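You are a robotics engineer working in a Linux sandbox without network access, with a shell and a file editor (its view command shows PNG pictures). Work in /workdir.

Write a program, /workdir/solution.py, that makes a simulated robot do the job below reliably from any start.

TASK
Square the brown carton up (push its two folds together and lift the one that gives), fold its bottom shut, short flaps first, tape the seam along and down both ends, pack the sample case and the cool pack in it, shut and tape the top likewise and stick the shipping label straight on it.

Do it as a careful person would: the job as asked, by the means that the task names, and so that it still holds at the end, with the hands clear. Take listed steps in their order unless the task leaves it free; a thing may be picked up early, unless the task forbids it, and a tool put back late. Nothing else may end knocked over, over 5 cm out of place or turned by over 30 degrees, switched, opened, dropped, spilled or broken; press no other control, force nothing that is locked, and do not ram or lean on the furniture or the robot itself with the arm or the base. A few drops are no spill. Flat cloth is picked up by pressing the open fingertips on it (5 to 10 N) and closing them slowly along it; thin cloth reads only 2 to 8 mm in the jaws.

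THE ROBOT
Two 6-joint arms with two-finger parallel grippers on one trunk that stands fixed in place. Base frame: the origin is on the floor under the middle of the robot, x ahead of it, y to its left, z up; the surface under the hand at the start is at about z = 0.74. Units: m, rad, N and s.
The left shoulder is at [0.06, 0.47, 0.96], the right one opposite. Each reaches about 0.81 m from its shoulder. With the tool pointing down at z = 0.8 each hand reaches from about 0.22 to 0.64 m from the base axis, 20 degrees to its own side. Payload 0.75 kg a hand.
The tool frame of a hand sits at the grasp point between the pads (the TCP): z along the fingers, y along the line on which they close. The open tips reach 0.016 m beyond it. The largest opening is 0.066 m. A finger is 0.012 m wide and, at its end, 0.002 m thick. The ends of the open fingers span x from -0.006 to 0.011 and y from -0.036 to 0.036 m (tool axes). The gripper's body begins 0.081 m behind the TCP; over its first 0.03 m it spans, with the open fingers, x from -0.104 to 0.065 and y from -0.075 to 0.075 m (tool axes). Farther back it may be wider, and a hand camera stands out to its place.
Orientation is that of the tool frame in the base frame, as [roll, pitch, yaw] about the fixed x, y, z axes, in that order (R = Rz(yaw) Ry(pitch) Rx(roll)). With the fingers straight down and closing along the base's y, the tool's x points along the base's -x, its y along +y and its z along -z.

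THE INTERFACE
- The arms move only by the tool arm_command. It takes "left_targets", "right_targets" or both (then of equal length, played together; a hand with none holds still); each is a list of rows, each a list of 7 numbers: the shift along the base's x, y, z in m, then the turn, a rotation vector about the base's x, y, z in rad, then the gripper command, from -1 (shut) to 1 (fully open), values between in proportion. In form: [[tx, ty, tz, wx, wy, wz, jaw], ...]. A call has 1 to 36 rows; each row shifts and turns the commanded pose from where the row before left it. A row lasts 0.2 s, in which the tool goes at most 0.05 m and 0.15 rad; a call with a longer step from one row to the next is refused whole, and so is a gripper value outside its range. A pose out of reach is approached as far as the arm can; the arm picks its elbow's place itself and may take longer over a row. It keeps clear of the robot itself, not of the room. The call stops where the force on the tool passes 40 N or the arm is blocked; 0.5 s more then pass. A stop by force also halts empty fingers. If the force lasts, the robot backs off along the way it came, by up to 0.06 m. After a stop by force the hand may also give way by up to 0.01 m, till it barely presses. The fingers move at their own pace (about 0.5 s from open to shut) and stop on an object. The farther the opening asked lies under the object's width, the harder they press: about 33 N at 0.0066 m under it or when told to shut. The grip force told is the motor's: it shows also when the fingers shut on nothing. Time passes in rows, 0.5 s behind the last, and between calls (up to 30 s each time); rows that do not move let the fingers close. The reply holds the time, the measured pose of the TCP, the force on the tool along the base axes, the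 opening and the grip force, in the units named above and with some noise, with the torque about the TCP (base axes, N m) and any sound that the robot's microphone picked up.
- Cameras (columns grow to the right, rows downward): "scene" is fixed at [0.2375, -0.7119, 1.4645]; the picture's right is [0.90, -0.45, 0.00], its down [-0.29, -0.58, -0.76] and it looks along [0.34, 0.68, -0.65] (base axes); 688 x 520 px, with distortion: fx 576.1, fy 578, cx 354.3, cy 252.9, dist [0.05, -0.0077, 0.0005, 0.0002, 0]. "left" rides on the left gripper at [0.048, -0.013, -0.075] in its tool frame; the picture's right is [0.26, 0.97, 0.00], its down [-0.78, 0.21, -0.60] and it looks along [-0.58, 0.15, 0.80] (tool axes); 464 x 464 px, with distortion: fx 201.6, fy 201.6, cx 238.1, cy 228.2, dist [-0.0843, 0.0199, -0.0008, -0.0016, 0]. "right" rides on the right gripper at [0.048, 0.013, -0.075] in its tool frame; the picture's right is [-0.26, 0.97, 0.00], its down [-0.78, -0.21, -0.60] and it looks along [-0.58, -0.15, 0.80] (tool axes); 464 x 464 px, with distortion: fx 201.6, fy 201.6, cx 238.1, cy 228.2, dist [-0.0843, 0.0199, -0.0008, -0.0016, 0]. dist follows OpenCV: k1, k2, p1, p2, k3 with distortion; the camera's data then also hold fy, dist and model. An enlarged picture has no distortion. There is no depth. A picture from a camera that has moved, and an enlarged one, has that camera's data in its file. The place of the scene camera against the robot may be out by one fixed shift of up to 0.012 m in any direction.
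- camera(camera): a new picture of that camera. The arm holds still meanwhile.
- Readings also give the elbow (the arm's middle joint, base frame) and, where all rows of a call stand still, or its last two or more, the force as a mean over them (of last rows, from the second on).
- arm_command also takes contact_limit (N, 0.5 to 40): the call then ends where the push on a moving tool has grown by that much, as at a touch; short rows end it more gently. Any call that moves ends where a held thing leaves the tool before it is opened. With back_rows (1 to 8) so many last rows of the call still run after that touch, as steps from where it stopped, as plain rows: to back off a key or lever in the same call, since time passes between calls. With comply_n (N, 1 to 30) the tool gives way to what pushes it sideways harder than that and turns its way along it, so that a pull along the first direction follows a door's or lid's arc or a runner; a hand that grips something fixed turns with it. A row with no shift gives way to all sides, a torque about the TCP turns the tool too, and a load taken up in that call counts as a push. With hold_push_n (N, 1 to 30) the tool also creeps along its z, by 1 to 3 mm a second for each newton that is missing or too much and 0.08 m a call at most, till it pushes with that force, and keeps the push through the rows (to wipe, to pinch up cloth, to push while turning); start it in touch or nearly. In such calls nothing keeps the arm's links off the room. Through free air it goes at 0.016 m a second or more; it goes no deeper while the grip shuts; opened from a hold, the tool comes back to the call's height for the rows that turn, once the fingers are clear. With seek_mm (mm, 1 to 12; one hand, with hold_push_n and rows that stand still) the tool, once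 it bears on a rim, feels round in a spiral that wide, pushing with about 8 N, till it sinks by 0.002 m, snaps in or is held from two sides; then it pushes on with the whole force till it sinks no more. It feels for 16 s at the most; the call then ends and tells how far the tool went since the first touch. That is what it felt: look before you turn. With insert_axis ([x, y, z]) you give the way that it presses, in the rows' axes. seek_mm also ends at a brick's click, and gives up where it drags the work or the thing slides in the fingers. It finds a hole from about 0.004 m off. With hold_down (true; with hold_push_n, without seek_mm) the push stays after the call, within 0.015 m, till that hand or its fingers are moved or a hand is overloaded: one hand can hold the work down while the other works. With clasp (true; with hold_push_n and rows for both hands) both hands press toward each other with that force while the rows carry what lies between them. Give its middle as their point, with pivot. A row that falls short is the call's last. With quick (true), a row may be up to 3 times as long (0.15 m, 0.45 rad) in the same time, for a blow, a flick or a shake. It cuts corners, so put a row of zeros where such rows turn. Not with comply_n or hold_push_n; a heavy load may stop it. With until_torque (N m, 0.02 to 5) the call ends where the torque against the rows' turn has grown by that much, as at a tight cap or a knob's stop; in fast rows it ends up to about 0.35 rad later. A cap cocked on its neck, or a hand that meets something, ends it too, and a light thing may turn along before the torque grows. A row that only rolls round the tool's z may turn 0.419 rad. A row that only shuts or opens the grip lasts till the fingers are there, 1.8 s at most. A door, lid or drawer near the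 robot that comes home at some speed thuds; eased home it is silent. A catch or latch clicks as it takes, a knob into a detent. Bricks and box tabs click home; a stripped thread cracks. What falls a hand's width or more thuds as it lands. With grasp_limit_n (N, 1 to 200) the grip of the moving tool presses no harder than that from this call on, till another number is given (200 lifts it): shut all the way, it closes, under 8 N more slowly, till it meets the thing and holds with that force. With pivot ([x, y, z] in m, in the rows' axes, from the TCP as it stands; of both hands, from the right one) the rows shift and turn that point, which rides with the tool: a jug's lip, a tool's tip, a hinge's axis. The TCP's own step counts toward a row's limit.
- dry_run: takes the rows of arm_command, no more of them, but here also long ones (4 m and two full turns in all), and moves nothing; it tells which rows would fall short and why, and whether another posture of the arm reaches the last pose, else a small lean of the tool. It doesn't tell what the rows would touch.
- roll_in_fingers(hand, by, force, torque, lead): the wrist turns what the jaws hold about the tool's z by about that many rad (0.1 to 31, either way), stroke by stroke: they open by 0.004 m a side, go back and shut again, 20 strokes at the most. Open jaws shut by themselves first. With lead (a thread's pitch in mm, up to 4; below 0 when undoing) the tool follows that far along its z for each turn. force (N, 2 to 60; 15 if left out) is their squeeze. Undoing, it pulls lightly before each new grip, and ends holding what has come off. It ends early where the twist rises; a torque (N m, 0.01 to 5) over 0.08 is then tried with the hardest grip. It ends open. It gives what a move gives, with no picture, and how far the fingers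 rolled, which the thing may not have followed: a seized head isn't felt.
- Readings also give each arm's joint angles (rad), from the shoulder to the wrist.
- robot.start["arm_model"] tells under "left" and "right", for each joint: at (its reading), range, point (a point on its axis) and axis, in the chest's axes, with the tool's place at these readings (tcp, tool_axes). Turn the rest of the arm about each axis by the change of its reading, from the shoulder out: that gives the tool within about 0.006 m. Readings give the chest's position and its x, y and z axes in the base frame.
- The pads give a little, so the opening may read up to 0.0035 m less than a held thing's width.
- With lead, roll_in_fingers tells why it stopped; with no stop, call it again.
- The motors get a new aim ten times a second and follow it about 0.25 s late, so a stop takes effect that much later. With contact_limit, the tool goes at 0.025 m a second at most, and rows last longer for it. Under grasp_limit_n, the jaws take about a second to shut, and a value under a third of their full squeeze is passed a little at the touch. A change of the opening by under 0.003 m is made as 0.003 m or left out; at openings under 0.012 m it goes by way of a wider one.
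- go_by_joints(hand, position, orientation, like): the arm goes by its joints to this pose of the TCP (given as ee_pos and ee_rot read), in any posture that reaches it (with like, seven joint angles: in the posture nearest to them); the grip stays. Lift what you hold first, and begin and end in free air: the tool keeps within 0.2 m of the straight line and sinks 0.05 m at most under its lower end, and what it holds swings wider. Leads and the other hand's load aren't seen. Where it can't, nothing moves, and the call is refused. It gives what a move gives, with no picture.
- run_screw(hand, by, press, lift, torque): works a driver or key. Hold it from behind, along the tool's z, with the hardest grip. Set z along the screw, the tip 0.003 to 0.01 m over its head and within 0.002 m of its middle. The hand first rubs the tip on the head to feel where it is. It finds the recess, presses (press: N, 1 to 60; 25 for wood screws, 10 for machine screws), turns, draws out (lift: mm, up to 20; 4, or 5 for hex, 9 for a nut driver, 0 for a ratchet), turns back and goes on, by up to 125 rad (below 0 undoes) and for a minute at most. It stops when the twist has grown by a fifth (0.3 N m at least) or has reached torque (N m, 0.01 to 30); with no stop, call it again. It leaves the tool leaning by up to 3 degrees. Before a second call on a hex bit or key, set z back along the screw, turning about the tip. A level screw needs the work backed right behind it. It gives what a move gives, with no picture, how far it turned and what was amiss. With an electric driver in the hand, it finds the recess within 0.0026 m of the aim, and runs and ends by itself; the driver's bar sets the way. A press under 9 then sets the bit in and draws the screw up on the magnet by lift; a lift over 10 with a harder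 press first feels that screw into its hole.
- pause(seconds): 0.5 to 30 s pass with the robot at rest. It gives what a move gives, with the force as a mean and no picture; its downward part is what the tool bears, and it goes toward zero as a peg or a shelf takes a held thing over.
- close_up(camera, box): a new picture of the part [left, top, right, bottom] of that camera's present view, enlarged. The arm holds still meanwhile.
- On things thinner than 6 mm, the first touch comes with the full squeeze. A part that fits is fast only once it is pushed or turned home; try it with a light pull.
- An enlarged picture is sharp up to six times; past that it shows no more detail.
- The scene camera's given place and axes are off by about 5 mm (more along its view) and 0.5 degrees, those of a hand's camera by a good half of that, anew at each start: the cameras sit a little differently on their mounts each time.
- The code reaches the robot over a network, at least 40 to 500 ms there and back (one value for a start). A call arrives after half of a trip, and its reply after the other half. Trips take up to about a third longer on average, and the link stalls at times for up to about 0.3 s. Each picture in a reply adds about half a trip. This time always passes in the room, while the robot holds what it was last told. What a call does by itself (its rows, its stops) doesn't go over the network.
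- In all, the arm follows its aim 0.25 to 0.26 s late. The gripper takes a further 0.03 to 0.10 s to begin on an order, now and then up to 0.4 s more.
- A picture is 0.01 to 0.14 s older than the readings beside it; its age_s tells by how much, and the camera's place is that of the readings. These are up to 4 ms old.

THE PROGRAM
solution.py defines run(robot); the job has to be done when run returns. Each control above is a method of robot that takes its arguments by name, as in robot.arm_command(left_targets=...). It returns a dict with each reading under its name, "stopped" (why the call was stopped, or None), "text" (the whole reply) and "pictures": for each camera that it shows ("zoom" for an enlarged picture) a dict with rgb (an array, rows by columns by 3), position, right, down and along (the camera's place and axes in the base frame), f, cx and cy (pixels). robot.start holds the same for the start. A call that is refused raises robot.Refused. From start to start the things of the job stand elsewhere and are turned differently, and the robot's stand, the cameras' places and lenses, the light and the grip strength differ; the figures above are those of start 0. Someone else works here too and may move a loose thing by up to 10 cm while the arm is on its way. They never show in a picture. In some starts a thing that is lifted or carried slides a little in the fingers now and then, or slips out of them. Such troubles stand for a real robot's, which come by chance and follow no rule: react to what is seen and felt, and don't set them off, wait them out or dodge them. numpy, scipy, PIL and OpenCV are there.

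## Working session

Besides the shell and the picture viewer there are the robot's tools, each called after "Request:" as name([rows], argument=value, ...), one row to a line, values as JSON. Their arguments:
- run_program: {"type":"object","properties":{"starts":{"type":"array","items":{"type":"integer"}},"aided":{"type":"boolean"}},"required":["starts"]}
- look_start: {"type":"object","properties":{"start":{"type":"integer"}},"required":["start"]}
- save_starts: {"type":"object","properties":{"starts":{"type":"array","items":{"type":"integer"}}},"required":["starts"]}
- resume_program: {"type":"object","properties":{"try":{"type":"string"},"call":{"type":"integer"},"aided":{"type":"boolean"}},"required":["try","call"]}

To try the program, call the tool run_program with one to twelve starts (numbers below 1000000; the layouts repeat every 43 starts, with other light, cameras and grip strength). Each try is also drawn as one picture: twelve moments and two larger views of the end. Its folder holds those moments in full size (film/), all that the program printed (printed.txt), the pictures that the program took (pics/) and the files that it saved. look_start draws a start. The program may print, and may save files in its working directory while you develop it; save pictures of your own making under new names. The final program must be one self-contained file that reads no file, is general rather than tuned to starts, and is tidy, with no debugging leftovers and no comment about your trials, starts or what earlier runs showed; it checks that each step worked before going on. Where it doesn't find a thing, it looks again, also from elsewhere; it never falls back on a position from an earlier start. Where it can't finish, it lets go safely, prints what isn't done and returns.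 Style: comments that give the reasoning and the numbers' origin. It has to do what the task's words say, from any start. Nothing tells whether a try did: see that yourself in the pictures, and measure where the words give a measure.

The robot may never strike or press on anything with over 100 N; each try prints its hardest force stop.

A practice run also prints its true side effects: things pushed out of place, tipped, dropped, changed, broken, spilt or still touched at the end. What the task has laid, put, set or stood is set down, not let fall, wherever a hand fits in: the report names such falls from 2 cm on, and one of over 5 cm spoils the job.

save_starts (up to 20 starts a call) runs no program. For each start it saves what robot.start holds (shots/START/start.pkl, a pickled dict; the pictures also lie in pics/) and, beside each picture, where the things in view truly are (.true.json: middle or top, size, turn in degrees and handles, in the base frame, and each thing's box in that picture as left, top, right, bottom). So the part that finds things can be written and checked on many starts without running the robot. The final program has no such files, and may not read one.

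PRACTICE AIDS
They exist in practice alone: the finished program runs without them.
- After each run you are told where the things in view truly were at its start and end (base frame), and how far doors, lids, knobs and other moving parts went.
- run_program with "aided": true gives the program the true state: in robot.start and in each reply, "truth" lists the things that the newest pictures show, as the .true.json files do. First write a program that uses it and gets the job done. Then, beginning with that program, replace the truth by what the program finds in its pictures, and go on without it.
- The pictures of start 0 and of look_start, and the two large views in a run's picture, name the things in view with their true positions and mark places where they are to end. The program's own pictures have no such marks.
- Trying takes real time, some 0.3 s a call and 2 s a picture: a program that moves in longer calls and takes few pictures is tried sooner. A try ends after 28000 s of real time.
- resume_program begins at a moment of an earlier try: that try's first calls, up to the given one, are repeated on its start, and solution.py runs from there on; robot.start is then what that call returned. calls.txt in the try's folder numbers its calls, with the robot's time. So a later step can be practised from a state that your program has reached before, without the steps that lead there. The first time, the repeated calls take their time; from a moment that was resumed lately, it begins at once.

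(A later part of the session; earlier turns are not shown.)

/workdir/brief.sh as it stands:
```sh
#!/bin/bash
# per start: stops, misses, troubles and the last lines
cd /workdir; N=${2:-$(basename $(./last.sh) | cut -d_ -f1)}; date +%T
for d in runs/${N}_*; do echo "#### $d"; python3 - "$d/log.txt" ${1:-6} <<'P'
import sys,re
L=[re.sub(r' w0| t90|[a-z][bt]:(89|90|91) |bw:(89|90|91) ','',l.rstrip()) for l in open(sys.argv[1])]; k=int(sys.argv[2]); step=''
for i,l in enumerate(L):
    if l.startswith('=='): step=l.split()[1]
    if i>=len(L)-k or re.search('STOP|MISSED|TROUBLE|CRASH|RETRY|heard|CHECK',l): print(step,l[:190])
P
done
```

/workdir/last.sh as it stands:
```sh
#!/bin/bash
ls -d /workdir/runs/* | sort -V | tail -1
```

View /workdir/pics/s.png

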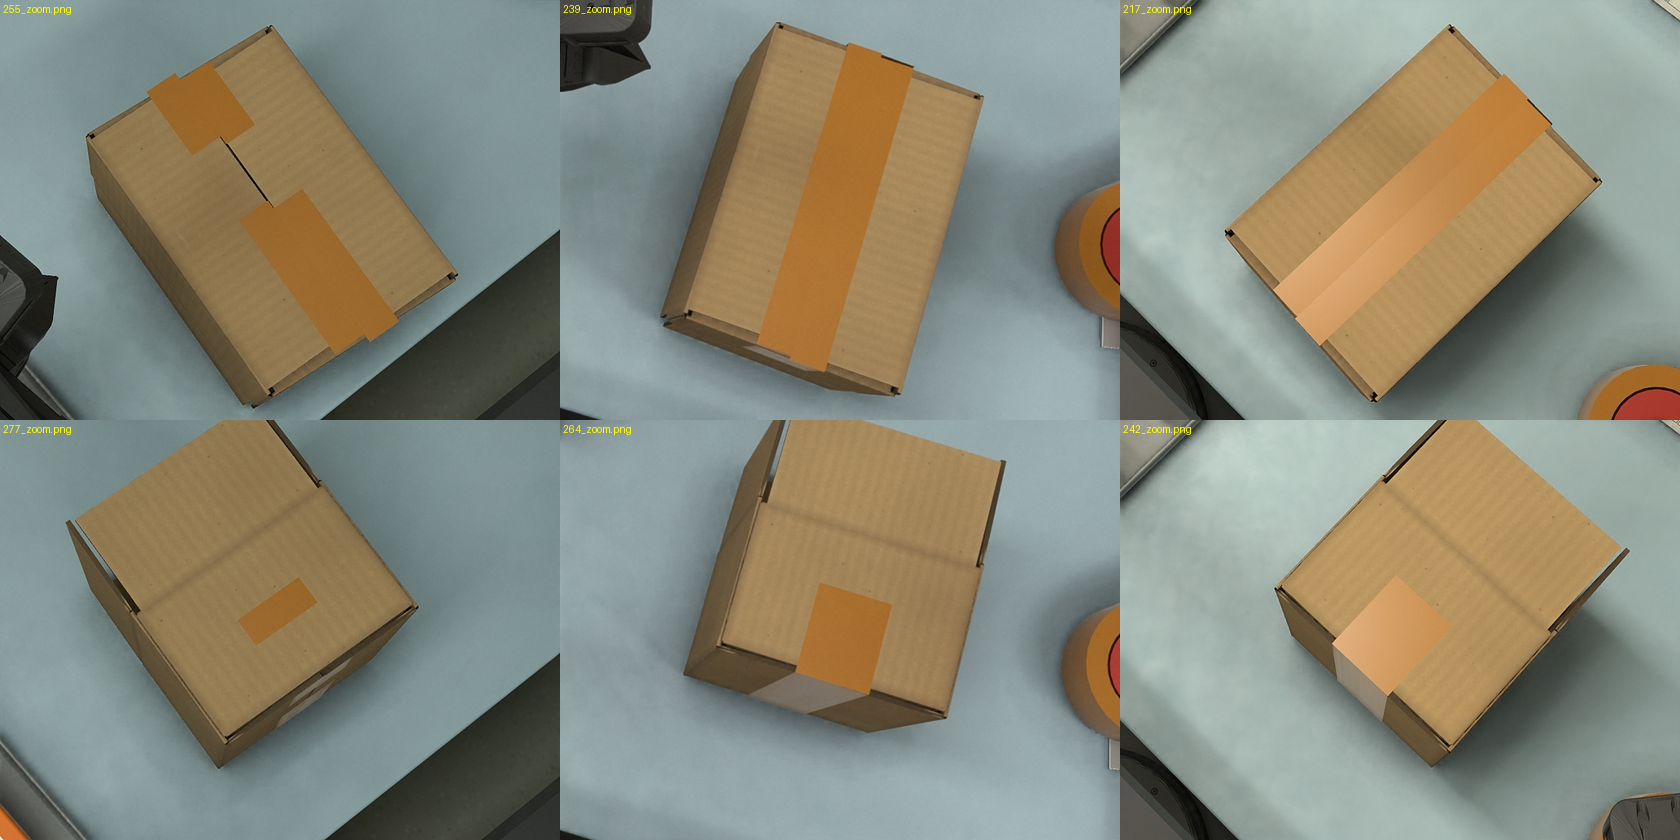

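```bash
cd /workdir
ls runs/080_start1003/film/
```

```text
00_0s.png
01_34s.png
02_83s.png
03_114s.png
04_173s.png
05_226s.png
06_316s.png
07_418s.png
08_448s.png
09_493s.png
10_591s.png
11_605s.png
```

View /workdir/runs/077_start302/film.png

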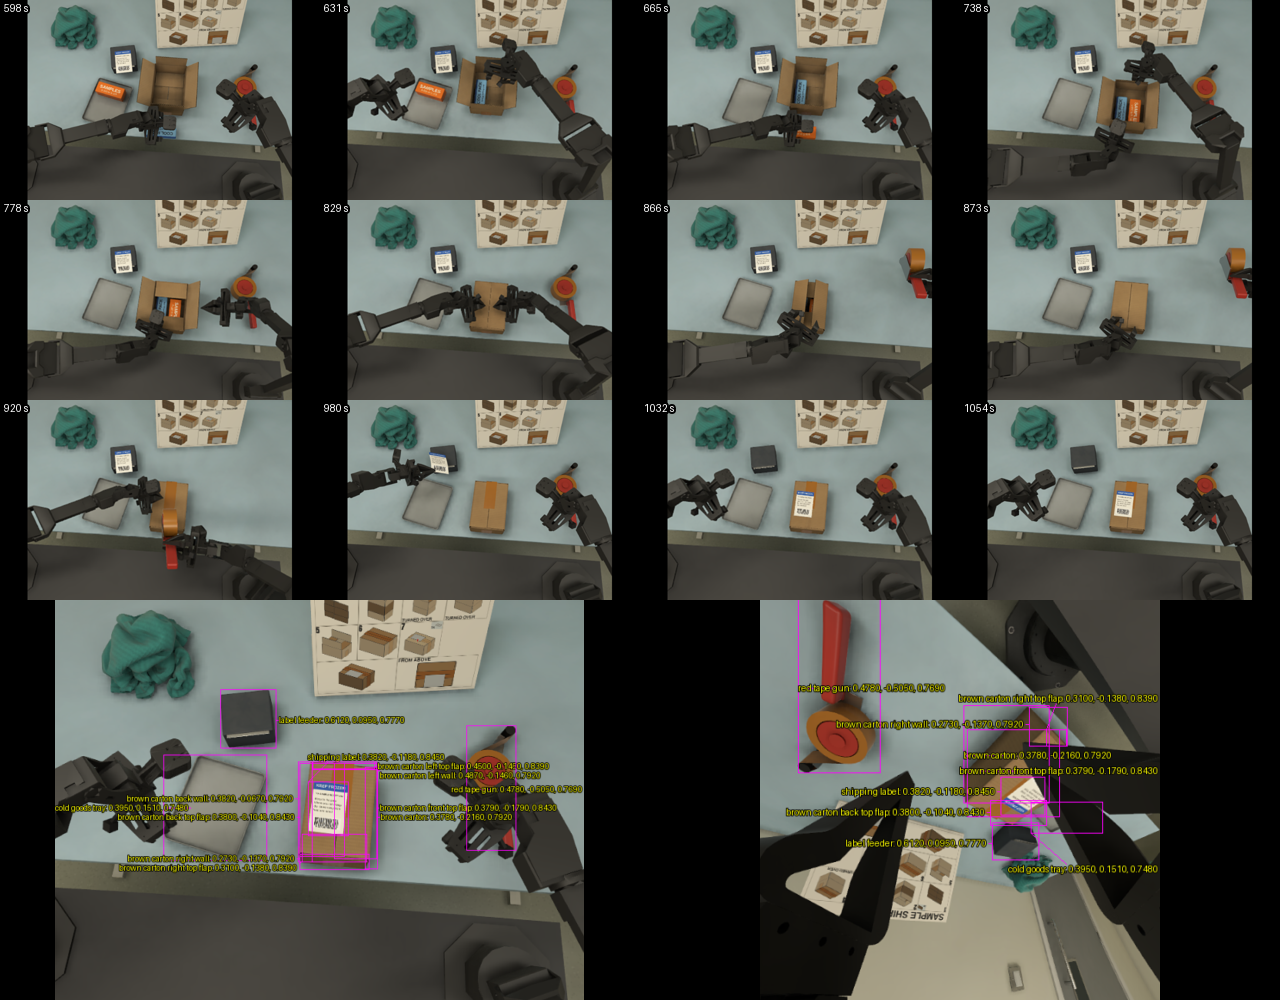

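```bash
cd /workdir; wc -l src/*.py dev/*.py; cat src/10_math.py src/20_motion.py
```

```text
   119 src/10_math.py
   281 src/20_motion.py
   303 src/30_vision.py
   159 src/35_things.py
   229 src/40_cell.py
   236 src/50_carton.py
   152 src/60_flaps.py
    87 src/65_packing.py
   130 src/70_tape.py
    52 src/75_label.py
    11 src/85_job.py
    52 dev/base.py
   122 dev/bot.py
    35 dev/c1.py
    19 dev/c2.py
     1 dev/cur.py
   122 dev/debug.py
    52 dev/debug_old.py
    72 dev/dry.py
    15 dev/e1.py
     9 dev/e10.py
    15 dev/e11.py
    30 dev/e12.py
    13 dev/e13.py
    16 dev/e14.py
    10 dev/e15.py
    12 dev/e16.py
    20 dev/e17.py
    28 dev/e18.py
    31 dev/e19.py
    25 dev/e2.py
    25 dev/e20.py
    20 dev/e21.py
    10 dev/e22.py
    21 dev/e23.py
     9 dev/e24.py
    29 dev/e25.py
     2 dev/e26.py
    18 dev/e27.py
     6 dev/e28.py
     4 dev/e29.py
    27 dev/e3.py
    14 dev/e30.py
     9 dev/e31.py
     6 dev/e32.py
     4 dev/e33.py
     3 dev/e34.py
    19 dev/e35.py
     9 dev/e36.py
    15 dev/e37.py
    13 dev/e38.py
     9 dev/e4.py
    41 dev/e40.py
    14 dev/e41.py
     1 dev/e42.py
    29 dev/e5.py
    29 dev/e6.py
    28 dev/e7.py
    22 dev/e8.py
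     4 dev/e9.py
     7 dev/ed.py
    21 dev/f1.py
    32 dev/fit1.py
    14 dev/fit2.py
    36 dev/fit3.py
    22 dev/fit4.py
     9 dev/h.py
     9 dev/known.py
    13 dev/lay.py
    87 dev/lib.py
    20 dev/off.py
    22 dev/reach.py
    86 dev/s0.py
    65 dev/s1.py
    77 dev/s2.py
    45 dev/s3.py
    36 dev/s4.py
     7 dev/s5.py
    21 dev/t1.py
    12 dev/t10.py
    10 dev/t11.py
    40 dev/t2.py
    41 dev/t3.py
    14 dev/t4.py
    22 dev/t5.py
    23 dev/t6.py
    12 dev/t7.py
     7 dev/t8.py
    14 dev/t9.py
    20 dev/v1.py
    14 dev/v2.py
    20 dev/v3.py
    10 dev/v4.py
    19 dev/v5.py
    21 dev/v6.py
     5 dev/v7.py
    21 dev/v8.py
    22 dev/vis.py
  3874 total
import re
from functools import partial
from itertools import product

import cv2
import numpy as np
from scipy.linalg import block_diag
from scipy.spatial.distance import cdist
from scipy.spatial.transform import Rotation

rad, deg = np.radians, np.degrees
HANDS = ('left', 'right')
TABLE = 0.74


class Trouble(Exception):
    """A step cannot be done or did not work."""


# ---------------------------------------------------------------- geometry

def V(*a):
    return np.array(a, float)


X, Y, Z = np.eye(3)
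ZERO = V(0, 0, 0)


def norm(v):
    return float(np.linalg.norm(v))


def unit(v):
    return np.asarray(v, float) / np.linalg.norm(v)


def rot(v):
    return cv2.Rodrigues(np.asarray(v, float))[0]


def rotvec(R):
    return Rotation.from_matrix(R).as_rotvec()


def rx(a):
    return rot(a * X)


def ry(a):
    return rot(a * Y)


def rz(a):
    return rot(a * Z)


def wrap(a, period=2 * np.pi):
    return (a + period / 2) % period - period / 2


def frame(z, x=None, y=None):
    """Axes with the given z, and x (or y) as near to the given one as possible."""
    z = unit(z)
    if x is None:
        x = np.cross(y, z)
    x = unit(x - z * (x @ z))
    return np.column_stack([x, np.cross(z, x), z])


class Pose:
    """A place and its axes. As a hand's target it also holds the jaw command (None: as before)
    and the force with which the hand is to push."""

    def __init__(self, p, R, jaw=None, push=ZERO):
        self.p, self.R, self.jaw, self.push = np.asarray(p, float), R, jaw, push

    def __matmul__(self, o):
        if isinstance(o, Pose):
            return Pose(self.p + self.R @ o.p, self.R @ o.R, o.jaw, self.R @ o.push)
        return self.p + np.asarray(o, float) @ self.R.T

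    def inv(self):
        return Pose(-self.R.T @ self.p, self.R.T)

    def but(self, shift=ZERO, jaw=None, push=None):
        return Pose(self.p + shift, self.R, self.jaw if jaw is None else jaw, self.push if push is None else push)

    def toward(self, o, f):
        return Pose(self.p + f * (o.p - self.p), rot(f * rotvec(o.R @ self.R.T)) @ self.R, o.jaw,
                    self.push + f * (o.push - self.push))

    @property
    def yaw(self):
        return float(np.arctan2(self.R[1, 0], self.R[0, 0]))


def placed(x, y, z, yaw):
    return Pose(V(x, y, z), rz(yaw))


def nudged(d):
    """A small shift and turn, given as six numbers."""
    return Pose(d[:3], rot(d[3:]))


def lean(tilt, azimuth, camera=1):
    """Tool axes tilted from straight down toward an azimuth (degrees), the camera on the upper (1) or lower side."""
    return rz(rad(azimuth)) @ ry(np.pi - rad(tilt)) @ rz(np.pi * (camera > 0))


def dense(way, parts=3):
    return [a.toward(b, k / parts) for a, b in zip(way, way[1:]) for k in range(parts)] + [way[-1]]


def jaw_for(width):
    return 2 * width / 0.066 - 1


# ---------------------------------------------------------------- the arms

# Link lengths as robot.start['arm_model'] gives them; with all joints at zero the arm points straight up.
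UPPER, ELBOW_OFFSET, FOREARM, HAND = 0.3, 0.0595, 0.3, 0.1998
# The elbow is kept from stretching, as the joints' friction then reads as a force that stops the arm.
Q_LOW = V(-3.05, -1.81, 0.8, -3.05, -1.83, -3.05)
Q_HIGH = V(3.05, 1.22, 3.10, 3.05, 2.19, 3.05)
# How far each joint trails its aim, measured as command less reading: by friction (rad), by the arm's own
# weight (rad per m of lever) and under a load (rad per N m). The shoulder's friction grows with what it bears.
FRICTION = V(0.002, 0.001, 0.0085, 0.0045, 0.0045, 0.0035)
LOAD_FRICTION = V(0, 0.72, 0, 0, 0, 0)
SAG = V(0, 0.036, 0.029, 0.08, 0.06, 0)
GIVE = V(0.015, 0.0042, 0.0042, 0.025, 0.008, 0.08)
TIP = 0.016
SHUT, OPEN = -1.0, 1.0


def tip_at(p, R, jaw=SHUT, push=ZERO):
    """The tool pose that has the fingertips at p."""
    return Pose(p - TIP * R[:, 2], R, jaw, push)


def touching(p, normal, R, jaw=SHUT, push=ZERO):
    """The same, with the nearer corner of the tips on a surface through p. They reach 9 mm toward the camera."""
    corner = min((x * R[:, 0] for x in (-0.0012, 0.0088)), key=lambda c: c @ normal)
    return tip_at(p - normal * (corner @ normal), R, jaw, push)


def flipped(q):
    """The other posture of the wrist that gives the same pose."""
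    return wrap(q * V(1, 1, 1, 1, -1, 1) + V(0, 0, 0, np.pi, 0, np.pi))


class Arm:
    """Kinematics of one arm, and what it was last told."""

    def __init__(self, name):
        self.name = name
        self.side = 1 if name == 'left' else -1
        self.shoulder = V(0.06, 0.47 * self.side, 0.96)
        self.sign = V(-self.side, 1, 1, -self.side, 1, -self.side)
        self.goal = self.command = self.q = None
        self.drag = np.zeros(6)        # the way each joint last turned, -1 to 1
        self.load = (0.0, ZERO)        # weight held, and where in tool axes
        self.held = None               # the thing held, and the tool's pose in its axes
        self.point = TIP * Z           # what the hand pushes with, in tool axes
        self.fault = np.zeros(15)      # what the readings miss: joint offsets, a shift of the arm, a nudge of the tool

    def tool(self, q, fault=None):
        """Where the tool truly is at these joint readings."""
        fault = self.fault if fault is None else fault
        return (self.chain(q + fault[:6])[0] @ nudged(fault[9:])).but(shift=fault[6:9])

    def chain(self, q):
        """The tool's pose as it is read, with a point and the axis of each joint."""
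        a = q * self.sign
        R0 = rz(a[0])
        R2 = R0 @ ry(a[1] + a[2])
        R3 = R2 @ rz(a[3])
        R = R3 @ ry(a[4]) @ rz(a[5])
        elbow = self.shoulder + R0 @ ry(a[1]) @ V(ELBOW_OFFSET, 0, UPPER)
        wrist = elbow + FOREARM * R2[:, 2]
        points = V(self.shoulder, self.shoulder, elbow, wrist, wrist, wrist)
        axes = V(Z, R0[:, 1], R0[:, 1], R2[:, 2], R3[:, 1], R[:, 2]) * self.sign[:, None]
        return Pose(wrist + HAND * R[:, 2], R), points, axes

    def solve(self, pose, near=None):
        """Joint readings for a true pose: those nearest to near, else with the wrist bent forward."""
        pose, offsets = pose.but(shift=-self.fault[6:9]) @ nudged(self.fault[9:]).inv(), self.fault[:6]
        return self.unchain(pose, None if near is None else near + offsets) - offsets

    def unchain(self, pose, near):
        d = pose.p - HAND * pose.R[:, 2] - self.shoulder
        upper, offset = np.hypot(UPPER, ELBOW_OFFSET), np.arctan2(ELBOW_OFFSET, UPPER)
        bend = np.arccos(np.clip((d @ d - upper ** 2 - FOREARM ** 2) / (2 * upper * FOREARM), -1, 1))
        lean = np.arctan2(np.hypot(d[0], d[1]), d[2]) - np.arctan2(FOREARM * np.sin(bend), upper + FOREARM * np.cos(bend))
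        waist = np.arctan2(d[1], d[0])
        M = (rz(waist) @ ry(lean + bend)).T @ pose.R
        q = self.sign * V(waist, lean - offset, bend + offset, np.arctan2(M[1, 2], M[0, 2]),
                          np.arccos(np.clip(M[2, 2], -1, 1)), np.arctan2(M[2, 1], -M[2, 0]))
        if near is None:
            return q
        both = [near + wrap(c - near) for c in (q, flipped(q))]
        return min(both, key=lambda c: norm(c - near))

    def follow(self, poses, q=None):
        """Joint angles along a path, and the least margin (rad) to a joint's end and to the straight wrist,
        where the forearm would have to spin."""
        qs = []
        for pose in poses:
            q = self.solve(pose, q)
            qs.append(q)
        qs = np.array(qs)
        return qs, min((qs - Q_LOW).min(), (Q_HIGH - qs).min(), np.abs(qs[:, 4]).min() - 0.15)

    def bend(self, q, push):
        """How far the soft joints give way under the arm's weight, its load and a push."""
        pose, points, axes = self.chain(q)

        def torque(at, force):
            return (np.cross(at - points, force) * axes).sum(1)

        weight, where = self.load
        return (SAG * torque(points[4] + 0.08 * pose.R[:, 2], Z)
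                + GIVE * (torque(pose @ self.point, push) + torque(pose @ where, weight * Z)))

    def stiffness(self):
        """Force per shift at the point that the hand pushes with."""
        _, points, axes = self.chain(self.q)
        J = np.cross(axes, self.goal @ self.point - points).T
        return np.linalg.inv(J * GIVE @ J.T)

    def aim(self, q, drag, push):
        """The pose to command so that the joints come to rest at q while the hand pushes as asked."""
        bend = self.bend(q, push)
        return self.chain(q + bend + (FRICTION + LOAD_FRICTION * np.abs(bend)) * drag)[0]


class Rig:
    """Moves the hands through true, absolute poses."""

    def __init__(self, robot):
        self.robot, self.reply, self.halted = robot, robot.start, False
        self.arm = {h: Arm(h) for h in HANDS}
        for h, arm in self.arm.items():
            arm.q = self.joints(h)
            arm.command = arm.goal = self.raw(h).but(jaw=OPEN)

    def call(self, name, **args):
        reply = getattr(self.robot, name)(**args)
        if 'left_ee_pos' in reply:
            self.reply = reply
        return reply

    def raw(self, h):
        return Pose(self.reply[h + '_ee_pos'], Rotation.from_euler('xyz', self.reply[h + '_ee_rot']).as_matrix())

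    def read(self, h):
        return self.arm[h].tool(self.joints(h))

    def joints(self, h):
        return np.delete(self.reply[h + '_joint angles'], 2)

    def force(self, h):
        return V(*self.reply[h + '_contact_force'])

    def width(self, h):
        return self.reply[h + '_grip_width']

    def heard(self, sound):
        return bool(re.search('heard:.*' + sound, self.reply['text']))

    def goal(self, h):
        return self.arm[h].goal

    def move(self, ways, step=0.03, turn=0.11, **options):
        """Each hand goes through its list of poses, the hands in step with each other. Tells if it ran through."""
        ways = {h: [w] if isinstance(w, Pose) else list(w) for h, w in ways.items()}
        paths = {h: [self.goal(h)] for h in ways}
        for i in range(max(map(len, ways.values()))):
            legs = {}
            for h, way in ways.items():
                a, b = paths[h][-1], way[min(i, len(way) - 1)]
                legs[h] = a, b if b.jaw is not None else b.but(jaw=a.jaw)
            rows = max(max(norm(b.p - a.p) / step, norm(rotvec(b.R @ a.R.T)) / turn, norm(b.push - a.push) / 3)
                       for a, b in legs.values())
            rows = max(1, int(np.ceil(rows - 1e-6)))
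            for h, (a, b) in legs.items():
                paths[h] += [a.toward(b, k / rows) for k in range(1, rows + 1)]
        plans = {h: self.plan(self.arm[h], path[1:]) for h, path in paths.items()}
        count = len(next(iter(paths.values()))) - 1
        for first in range(1, count + 1, 36):
            reply = self.call('arm_command', **options,
                              **{h + '_targets': [s[0] for s in plan[first:first + 36]] for h, plan in plans.items()})
            why = reply['stopped'] or ' '.join(l for l in reply['text'].split('\n') if 'out of reach' in l)
            row = re.search(r'row (\d+)', why)
            last = min(count, first + (int(row[1]) - 1 if row else 35))
            self.halted = why
            for h, plan in plans.items():
                arm = self.arm[h]
                _, arm.command, arm.goal, arm.q, arm.drag = plan[last]
            if 'force' in why:
                # Both commands have been reset to where the hands were, and the arms have sagged from there.
                for arm in self.arm.values():
                    arm.drag = -np.sign(arm.bend(arm.q, ZERO))
                self.trim(*HANDS)
            elif why:
                self.trim(*plans)
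            if why:
                return False
        return True

    @staticmethod
    def plan(arm, path):
        q, drag, command = arm.q, arm.drag, arm.command
        plan = [(None, command, arm.goal, q, drag)]
        for pose in path:
            before, q = q, arm.solve(pose, q)
            drag = np.clip(drag + (q - before) / 0.004, -1, 1)
            aim = arm.aim(q, drag, pose.push)
            shift, turn = aim.p - command.p, rotvec(aim.R @ command.R.T)
            shift *= min(1, 0.0499 / (norm(shift) + 1e-9))
            turn *= min(1, 0.1499 / (norm(turn) + 1e-9))
            command = Pose(command.p + shift, rot(turn) @ command.R)
            plan.append(([*map(float, shift), *map(float, turn), float(pose.jaw)], command, pose, q, drag))
        return plan

    def trim(self, *hands):
        """Take the hand as being just where it was meant to be. Rows are relative, so the moves that follow
        make up for whatever it was off by."""
        for h in hands:
            arm = self.arm[h]
            arm.goal = self.read(h).but(jaw=arm.goal.jaw, push=ZERO)
            arm.q = arm.solve(arm.goal, self.joints(h))
            arm.command = arm.aim(arm.q, arm.drag, ZERO)

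    def settle(self, targets, within=0.0015, **options):
        """Move through free air, and correct what the readings show to be left over."""
        self.move(targets, **options)
        ends = {h: w if isinstance(w, Pose) else w[-1] for h, w in targets.items()}
        for _ in range(2):
            off = {h: end for h, end in ends.items() if norm(self.read(h).p - end.p) > within}
            if not off or self.halted:
                break
            self.trim(*off)
            self.move(off)

    def bear(self, ways, most, jam=0.022):
        """Follow paths against a load that is not well known: after each leg the hands push harder or less hard,
        by what they lag, up to most newtons on top of what was planned. Ends where a hand lags as if jammed."""
        extra = {h: ZERO for h in ways}
        for legs in zip(*ways.values()):
            if not self.move({h: leg.but(push=leg.push + extra[h]) for h, leg in zip(ways, legs)}, step=0.008):
                return False
            for h, leg in zip(ways, legs):
                arm = self.arm[h]
                lag = leg @ arm.point - self.read(h) @ arm.point
                if norm(lag) > jam:
                    return False
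                extra[h] = extra[h] + 0.6 * arm.stiffness() @ lag
                extra[h] *= min(1, most / (norm(extra[h]) + 1e-9))
        return True

    def feel(self, poses, force=6):
        """Press down on what lies within a centimetre of where each pose expects it, and tell how much higher it
        lies. The soft arm shows that better than the force does: in free air it sinks by 1 mm for each newton."""
        levels = {h: 0.0 for h in poses}
        for _ in range(3):
            self.move({h: pose.but(shift=levels[h] * Z, push=-force * Z) for h, pose in poses.items()}, step=0.004)
            lags = {h: self.read(h).p[2] - self.goal(h).p[2] for h in poses}
            levels = {h: levels[h] + lags[h] for h in poses}
            if min(lags.values()) > -0.002 and max(levels.values()) < 0.01:
                return levels
        raise Trouble('a hand does not come down where it should')

    def swing(self, h, qs, jaw):
        """Go through free air by a close series of joint angles. Rows cannot take the wrist through its straight
        position, so the robot's own joint move is used for that stretch."""
        arm, way = self.arm[h], []
        for q in qs:
            if abs(q[4]) < 0.2 and q is not qs[-1]:
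                continue
            if q[4] * (way[-1] if way else arm.q)[4] > 0:
                way.append(q)
                continue
            if way and not self.move({h: [arm.tool(w).but(jaw=jaw) for w in way]}, step=0.048, turn=0.145):
                return False
            raw, way = arm.chain(q)[0], []
            self.call('go_by_joints', hand=h, position=raw.p.tolist(), like=np.insert(q, 2, 0).tolist(),
                      orientation=Rotation.from_matrix(raw.R).as_euler('xyz').tolist())
            arm.q, arm.command, arm.goal, arm.drag = q, raw, arm.tool(q).but(jaw=arm.goal.jaw), np.zeros(6)
        return self.move({h: [arm.tool(w).but(jaw=jaw) for w in way or [arm.q]]}, step=0.048, turn=0.145)

    def grip(self, h, jaw, **options):
        """A row that only moves the fingers lasts until they are there."""
        self.move({h: self.goal(h).but(jaw=jaw)}, **options)

    def pause(self, seconds):
        self.call('pause', seconds=seconds)
```

```bash
cd /workdir; cat src/40_cell.py src/35_things.py
```

```text
# ---------------------------------------------------------------- finding things and getting to them

CAMERAS = ('scene',) + HANDS
CAMERA = V(0.048, 0, -0.075)
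# Outermost points of the gripper's body in tool axes: finger rail, the block opposite the camera, camera, wrist.
BODY = V(*[(x, s * y, z) for s in (-1, 1) for x, y, z in (
    (0.02, 0.075, -0.081), (-0.02, 0.075, -0.081), (0, 0.075, -0.111), (-0.104, 0.025, -0.081), (-0.06, 0.025, -0.081),
    (-0.104, 0.025, -0.13), (0.065, 0.025, -0.065), (0.065, 0.025, -0.11), (0.03, 0.035, -0.15), (-0.03, 0.035, -0.15))])
FOREARM_RADIUS = 0.04
# Boxes (pose, half size) that are always there: the table and the trunk.
ROOM = [(placed(0.72, 0, 0.24, 0), V(0.5, 1, 0.5)), (placed(-0.03, 0, 0.41, 0), V(0.2, 0.35, 0.4))]
# Ways of looking at something, unlike each other: tilt, azimuth from the arm's own direction, roll (degrees).
GAZES = [(35, -45, 180), (20, 0, 90), (40, 45, 180), (30, 0, -90), (45, 0, 180), (40, -40, 120), (40, 40, -120),
         (10, 0, 180), (55, 0, 180), (50, -30, 0), (50, 30, 0)]
SWEEP = [V(x, y, TABLE) for y in (-0.1, 0.2, -0.45) for x in (0.55, 0.35)]
ROOMY = 0.25            # a margin this wide, in rad of a joint or in tenths of a metre, is as good as any


def gaze(target, distance, R):
    """The tool pose whose camera looks along R's z at the target, in the part of the picture beyond the fingers."""
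    tool = R @ ry(rad(16))
    return Pose(target - distance * R[:, 2] - tool @ CAMERA, tool, OPEN)


HOME = {h: gaze(V(0.38, y, TABLE), 0.4, lean(25, azimuth, -1)) for h, y, azimuth in (('left', 0.09, -50), ('right', -0.27, 50))}


def leaflet(foot):
    """The room that the leaflet may take up, leaning back from a line along the table."""
    return Pose(V(foot, -0.25, TABLE), ry(rad(26))) @ placed(0.1, 0, 0.15, 0), V(0.1, 0.35, 0.15)


def other(h):
    return HANDS[1 - HANDS.index(h)]


def apart(a, b):
    """How far the rim of a thing as large as the carton has moved between two poses."""
    return norm(a.p - b.p) + 0.1 * norm(rotvec(a.R @ b.R.T))


class Cell(Rig):
    """The robot with its cameras, and what it knows of the things on the table."""

    def __init__(self, robot):
        super().__init__(robot)
        self.optics = Optics(self.arm, {h: self.raw(h).inv() @ given_pose(robot.start['pictures'][h]) for h in HANDS})
        self.carton, self.gun, self.label = Carton('carton'), Gun('tape gun'), Label('shipping label')
        self.pack = Item('cool pack', 'blue', (0.14, 0.052, 0.034), 0.006)
        self.case = Item('sample case', 'orange', (0.13, 0.052, 0.054), 0.0025)
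        self.things = [self.carton, self.pack, self.case, self.gun, self.label]
        self.fixtures = ROOM + [leaflet(0.6)]
        self.gazes = 0

    # ---- keeping clear

    def cloud(self, h, q, jaw, tips=True):
        """Points on the arm and on what it holds, with the room that each needs around it."""
        arm = self.arm[h]
        half, (_, joints, _) = (jaw + 1) * 0.0165, arm.chain(q)
        points = [BODY, [(x, s * (half + y), z) for s in (-1, 1) for x, y, z in (
            (-0.015, 0.028, -0.06), (0.035, 0.028, -0.06), (-0.012, 0.018, -0.03), (0.02, 0.018, -0.03), (0.004, 0, TIP))[:4 + tips]]]
        if arm.held and tips:
            thing, grasp = arm.held
            points += [grasp.inv() @ block(V(*middle), V(*size)) for middle, size in thing.boxes]
        points = arm.tool(q) @ np.vstack(points)
        forearm = joints[3] + np.linspace(0, 0.8, 5)[:, None] * (joints[2] - joints[3])
        return np.vstack([points, forearm]), np.r_[np.zeros(len(points)), np.full(5, FOREARM_RADIUS)]

    def gaps(self, clouds, skip=()):
        """For each cloud, its distance from the room and from the things that are not skipped."""
        skip = list(skip) + [arm.held[0] for arm in self.arm.values() if arm.held]
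        boxes = self.fixtures + [box for thing in self.things if thing.seen and thing not in skip for box in thing.bounds()]
        points, radii = map(np.array, zip(*clouds))
        beyond = np.array([np.abs((points - pose.p) @ pose.R) - half for pose, half in boxes])
        return (np.linalg.norm(np.maximum(beyond, 0), axis=-1) + np.minimum(beyond.max(-1), 0) - radii).min(axis=(0, 2))

    def rate(self, h, way, skip=()):
        """The least margin along a way, and the joint angles to begin it in. Only the fingertips, what they hold
        and the skipped things may touch anything."""
        arm, way = self.arm[h], dense(way)
        first = arm.solve(way[0])
        qs, margin = max((arm.follow(way, q) for q in (first, flipped(first))),
                         key=lambda t: min(t[1], ROOMY) - 0.02 * (t[0][0, 4] * arm.q[4] < 0))
        jaws = [arm.goal.jaw if pose.jaw is None else pose.jaw for pose in way]
        gap = self.gaps([self.cloud(h, q, jaw, tips=False) for q, jaw in zip(qs, jaws)], skip).min()
        return min(margin, 10 * gap, ROOMY), qs[0]

    def travel(self, h, pose, q=None):
        """Go to a pose in free air by the first of some routes that keeps clear of everything."""
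        arm, partner = self.arm[h], self.arm[other(h)]
        q = self.rate(h, [pose])[1] if q is None else q
        jaw = arm.goal.jaw if pose.jaw is None else pose.jaw
        neighbour, radii = self.cloud(partner.name, partner.q, partner.goal.jaw)
        home, best = arm.solve(HOME[h]), (-np.inf, None)

        def rising(q, steps):
            return [q] + [np.clip(arm.solve(arm.tool(q).but(shift=0.05 * k * Z), q), Q_LOW + 0.1, Q_HIGH - 0.1) for k in range(1, steps + 1)]

        for via, (up, down) in product(([], [home], [flipped(home)]), sorted(product((0, 1, 2, 4), (0, 1, 3)), key=sum)):
            stops = rising(arm.q, up) + via + rising(q, down)[::-1]
            qs = [arm.q] + [a + (b - a) * k / n for a, b in zip(stops, stops[1:])
                            for n in [int(np.abs(b - a).max() / 0.08) + 1] for k in range(1, n + 1)]
            clouds = [self.cloud(h, w, jaw) for w in qs]
            gaps = np.minimum(self.gaps(clouds), [(cdist(p, neighbour) - r[:, None] - radii).min() - 0.02 for p, r in clouds])
            # Close to its ends a route need be no clearer than they are.
            along = np.r_[0, np.cumsum([np.abs(b[0] - a[0]).max() for a, b in zip(clouds, clouds[1:])])]
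            needed = np.minimum(0.025, np.minimum(gaps[0] + 0.1 * along, gaps[-1] + 0.1 * (along[-1] - along))) - 0.004
            best = max(best, ((gaps - needed).min(), qs), key=lambda t: t[0])
            if best[0] >= 0:
                break
        if best[0] < -0.025:
            raise Trouble('there is no free way for the %s hand' % h)
        if not self.swing(h, best[1][1:], jaw):
            raise Trouble('the %s hand was stopped on its way' % h)
        self.trim(h)

    def rest(self, *hands):
        for h in hands:
            if apart(self.goal(h), HOME[h]) > 0.03:
                self.travel(h, HOME[h].but(jaw=self.goal(h).jaw if self.arm[h].held else OPEN))

    # ---- looking

    def view(self, name):
        return View(self.optics, name, self.call('camera', camera=name)['pictures'][name])

    def view_from_elsewhere(self, h, target, distance=0.3):
        """A picture of the target from the next place that the hand can get to, or None."""
        bearing = deg(np.arctan2(*(target - self.arm[h].shoulder)[1::-1]))
        for _ in GAZES:
            tilt, azimuth, roll = GAZES[self.gazes % len(GAZES)]
            pose = gaze(target, distance, lean(tilt, bearing + azimuth) @ rz(rad(roll)))
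            margin, q = self.rate(h, [pose])
            self.gazes += 1
            points = self.cloud(h, q, OPEN)[0]
            partner = self.arm[other(h)]
            if margin > 0.15 and points[:, 2].min() > TABLE + 0.11 and self.gaps([self.cloud(h, q, OPEN)])[0] > 0.03 \
                    and cdist(points, self.cloud(partner.name, partner.q, OPEN)[0]).min() > 0.1:
                self.travel(h, pose, q)
                return self.view(h)
        return None

    def measure(self, thing, views, reaches=(20, 12, 8, 5, 3, 3)):
        """Fit a thing to the pictures, where it is expected or else wherever it shows. Tells if that worked."""
        def guesses():
            yield from [thing.x] * thing.seen
            yield from search(thing.shape, thing.x, views, thing.x[2] + thing.turns)

        for guess in guesses():
            fit = Fit(thing.shape, guess, thing.loose, views, reaches)
            if fit.share >= thing.least_share and fit.met >= 30 and fit.spread[2] < rad(2.5):
                thing.x, thing.seen = fit.x, True
                self.optics.learn(fit)
                return True
        return False

    def look(self, thing, cameras=CAMERAS):
        return self.measure(thing, [self.view(name) for name in cameras])

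    def find(self, thing, cameras=CAMERAS):
        """Look from where the cameras are, then from around the thing's last place, then all over the table.
        Tells if the first look was enough."""
        if self.look(thing, cameras):
            return True
        for target in [thing.pose.p] * 2 * thing.seen + SWEEP:
            views = []
            for h in HANDS:
                if not self.arm[h].held:
                    views.append(self.view_from_elsewhere(h, target))
                    self.rest(h)
            views = [view for view in views if view] + [self.view('scene')]
            if self.measure(thing, views) or any(self.measure(thing, [view]) for view in views[:-1]):
                return False
        raise Trouble('the %s is not to be found' % thing.name)

    def survey(self):
        """Find everything. The flat carton, seen by each hand in several postures, shows the cameras' faults."""
        for _ in range(3):
            self.rest(*HANDS)
            views = [self.view(name) for name in CAMERAS]
            rough = (30, 30, 20, 12, 8, 5, 3, 3)
            if not any(self.measure(self.carton, [view], rough) for view in views):
                self.find(self.carton)
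            for h in HANDS:
                own = list(filter(None, [self.view_from_elsewhere(h, self.carton.pose.p) for _ in range(3)]))
                self.rest(h)
                views += own
                # The fingers in the picture show where the camera sits on the hand.
                eye = self.optics.eye[h]
                eye.mount = eye.told
                shifts = [Fit(lambda x: fingers(view.carrier.but(shift=view.carrier.R @ x), self.width(h)), ZERO, [0.003] * 3,
                              [view], (12, 8, 5, 3, 3), in_hand=True).x for view in views if view.eye is eye]
                eye.mount = eye.told.but(shift=-np.median(shifts, 0))
            self.optics.forget()
            if self.measure(self.carton, views, rough):
                break
        else:
            raise Trouble('the pictures of the carton do not agree')
        for thing in self.things[1:]:
            if not self.measure(thing, views):
                self.find(thing)
        self.furnish()

    def furnish(self):
        """The tray lies under the two items, and the leaflet stands behind the line of the label feeder."""
        tray = placed(*(self.pack.x[:2] + self.case.x[:2]) / 2, TABLE, self.case.x[2]), V(0.09, 0.11, 0.016)
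        self.fixtures = ROOM + [leaflet(max(0.61, self.label.x[0])), tray]

    def approach(self, thing, origin, cameras=CAMERAS, **options):
        """Each hand has options, {choice: way}, the ways given in the axes origin(). It goes to the beginning of
        the best one and looks again, until the thing is found where it was expected. Tells the choices."""
        self.rest(*[h for h in HANDS if h not in options and not self.arm[h].held and not self.goal(h).push.any()])
        for _ in range(4):
            before, chosen = origin(), {}
            for h, ways in options.items():
                rated = {choice: self.rate(h, [before @ pose for pose in way], [thing]) for choice, way in ways.items()}
                # Among those with room enough, the earlier and the nearer ones are preferred.
                costs = [0.004 * k + 0.003 * np.abs(q - self.arm[h].q).max() - min(margin, 0.18) for k, (margin, q) in enumerate(rated.values())]
                chosen[h] = list(rated)[int(np.argmin(costs))]
                margin, q = rated[chosen[h]]
                if margin < 0:
                    raise Trouble('the %s hand has no room to get at the %s' % (h, thing.name))
                self.travel(h, before @ ways[chosen[h]][0], q)
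            if self.find(thing, cameras) and apart(before, origin()) < 0.02:
                return chosen
        raise Trouble('the %s does not stay where it is seen' % thing.name)


# ---------------------------------------------------------------- the things
# Sizes in m, measured in pictures of them.

BOARD = 0.0036
LENGTH, WIDTH, HEIGHT = 0.21, 0.145, 0.101      # the carton's inside
FLAP, SLIT = 0.073, 0.0035
NEAR, FAR, LEFT, RIGHT = range(4)               # its walls and flaps, with x along the seam and z out of the upper end
OUTWARD = (-X, X, Y, -Y)
REACH = (V(LENGTH, LENGTH, WIDTH, WIDTH) + BOARD) / 2       # from its middle to the middle of each wall
SQUARE = np.pi / 2
CUBE = V(*[(x, y, z) for x in (-1, 1) for y in (-1, 1) for z in (-1, 1)])


def block(middle, half, axes=np.eye(3)):
    return middle + (CUBE * half) @ axes


def drum(u, v, radius, low, high):
    a = np.arange(24) * np.pi / 12
    return np.vstack([np.column_stack([u + radius * np.cos(a), v + radius * np.sin(a), np.full(24, w)]) for w in (low, high)])


def fingers(tool, width):
    """The last 25 mm of both fingers."""
    sections = ((TIP, (-0.0012, 0.0088), 0.002), (TIP - 0.025, (-0.006, 0.0147), 0.0094))
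    return [('black', tool @ V(*[(x, s * (width / 2 + y), z) for z, xs, thick in sections for x in xs for y in (0, thick)]))
            for s in (1, -1)]


class Thing:
    """A rigid thing that lies on the table. x holds its place and yaw, and for some things more."""
    level = TABLE           # the height of its frame
    turns = rad(np.arange(-180, 180, 20))       # the turns from its last yaw that a search tries
    loose = V(0.02, 0.02, 0.15)         # how far x may have changed since it was last seen
    solids, boxes = [], []              # in its own axes: what it looks like, and what the hands must keep out of
    least_share = 0.6

    def __init__(self, name):
        self.name, self.x, self.seen = name, np.zeros(len(self.loose)), False

    def frame(self, x):
        return placed(x[0], x[1], self.level, x[2])

    @property
    def pose(self):
        return self.frame(self.x)

    def put(self, pose):
        self.x = np.r_[pose.p[:2], pose.yaw, self.x[3:]]

    def shape(self, x):
        return self.shape_at(self.frame(x))

    def shape_at(self, pose):
        return [(colour, pose @ corners) for colour, corners in self.solids]

    def bounds(self):
        return [(self.pose @ Pose(V(*middle), np.eye(3)), V(*half)) for middle, half in self.boxes]


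class Item(Thing):
    """A box with rounded edges; x also holds the height of what it lies on."""
    turns = rad(np.arange(-80, 90, 20))
    loose = V(0.02, 0.02, 0.15, 0.002)

    def __init__(self, name, colour, size, radius):
        super().__init__(name)
        self.half = V(*size) / 2
        self.x[3] = TABLE + 0.004
        bulges = ((1, 0, 0), (0, 1, 0), (0, 0, 1), (1, 1, 0), (1, 0, 1), (0, 1, 1))
        self.solids = [(colour, np.vstack([CUBE * (self.half - 0.0006 - radius + radius * unit(d)) for d in bulges]))]
        self.boxes = [(ZERO, self.half)]

    def frame(self, x):
        return placed(x[0], x[1], x[3] + self.half[2], x[2])


class Gun(Thing):
    """Axes: x from the handle to the roller, y to the blade's side, z along the roller."""
    level = TABLE + 0.029
    roller = V(0.1415, -0.0505, 0)
    least_share = 0.74
    solids = [('red', np.vstack([block(V(-0.0885, -0.017, 0), (0.0635, *half)) for half in ((0.009, 0.0135), (0.011, 0.0115))])),
              ('red', drum(0.037, 0.009, 0.0355, 0.0235, 0.0245)), ('roll', drum(0.037, 0.009, 0.053, -0.024, 0.0245))]
    boxes = [((-0.089, -0.017, -0.006), (0.065, 0.012, 0.023)), ((0.027, 0.009, 0), (0.063, 0.054, 0.029)),
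             ((0.115, -0.04, 0), (0.04, 0.024, 0.029))]


class Label(Thing):
    """On its feeder. x runs from the end that overhangs to the blue heading."""
    level = TABLE + 0.0746
    solids = [('blue', block(V(0.0485, 0, 0), (0.0095, 0.0385, 1e-4))), ('white', block(V(-0.009, 0, 0), (0.048, 0.0385, 1e-4)))]
    boxes = [((0.026, 0, -0.0375), (0.06, 0.06, 0.0375)), (ZERO, (0.057, 0.038, 0.001))]
    least_share = 0.5


class Carton(Thing):
    """x also holds the angle between a long and a short wall, and how far the upper and the lower flaps are folded in.
    It lies as a 'tube' on a long wall, stands on the 'legs' of its open flaps, lies on an 'end' or stands 'upright';
    that is the same as turned 'over', but for which end counts as the upper one."""
    turns = rad(np.arange(-75, 76, 15))
    loose = np.r_[0.02, 0.02, 0.15, rad(0.3), np.full(8, rad(0.2))]
    least_share = 0.7

    def __init__(self, name):
        super().__init__(name)
        self.stance, self.x[2:4] = 'tube', (-SQUARE, rad(2))

    def expect(self, stance=None, corner=None, upper=None, lower=None):
        """Angles are given in degrees, as what is expected and by how much that may be off."""
        self.stance, self.x, self.loose = stance or self.stance, self.x.copy(), self.loose.copy()
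        for part, angles in ((slice(3, 4), corner), (slice(4, 8), upper), (slice(8, 12), lower)):
            if angles is not None:
                self.x[part], self.loose[part] = rad(angles[0]), rad(angles[1])

    def frame(self, x, stance=None):
        spot, stance = placed(x[0], x[1], TABLE, x[2]), stance or self.stance
        if stance == 'tube':       # here x and y are the middle of the lower wall, and the bottom end faces the robot
            return spot @ Pose(V(WIDTH / 2 * np.cos(x[3]), 0, BOARD + WIDTH / 2 * np.sin(x[3])), rx(SQUARE))
        if stance == 'end':
            return spot @ Pose((LENGTH / 2 + BOARD) * Z, ry(-SQUARE))
        if stance == 'over':
            return spot @ Pose((HEIGHT + BOARD) / 2 * Z, ry(np.pi))
        return spot.but(shift=(HEIGHT / 2 + (FLAP if stance == 'legs' else BOARD / 2)) * Z)

    @property
    def spot(self):
        return placed(self.x[0], self.x[1], TABLE, self.x[2])

    @property
    def rim(self):
        """The middle between the hinges of the upper long flaps."""
        return self.pose.but(shift=HEIGHT / 2 * Z)

    @property
    def upper(self):
        return deg(self.x[4:8])

    def panels(self, x):
        across = V(np.cos(x[3]), np.sin(x[3]), 0)
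        walls = [(s * LENGTH / 2 * X, across, WIDTH, s * np.cross(across, Z), HEIGHT / 2 - BOARD) for s in (-1, 1)]
        walls += [(s * WIDTH / 2 * across, X, LENGTH, s * Y, HEIGHT / 2) for s in (1, -1)]
        for (middle, along, length, out, half), *angles in zip(walls, x[4:8], x[8:12]):
            middle = middle + out * BOARD / 2
            yield middle, V(length / 2, BOARD / 2, half), V(along, out, Z)
            for end, a in zip((Z, -Z), angles):
                way, face = end * np.cos(a) - out * np.sin(a), out * np.cos(a) + end * np.sin(a)
                yield middle + end * half + way * FLAP / 2, V(length / 2 - SLIT, BOARD / 2, FLAP / 2), V(along, face, way)

    def shape(self, x):
        K = self.frame(x)
        return [('card', K @ block(*panel)) for panel in self.panels(x)]

    def bounds(self):
        corners = np.vstack([block(*panel) for panel in self.panels(self.x)])
        low, high = corners.min(0), corners.max(0)
        return [(self.pose @ Pose((low + high) / 2, np.eye(3)), (high - low) / 2)]
```

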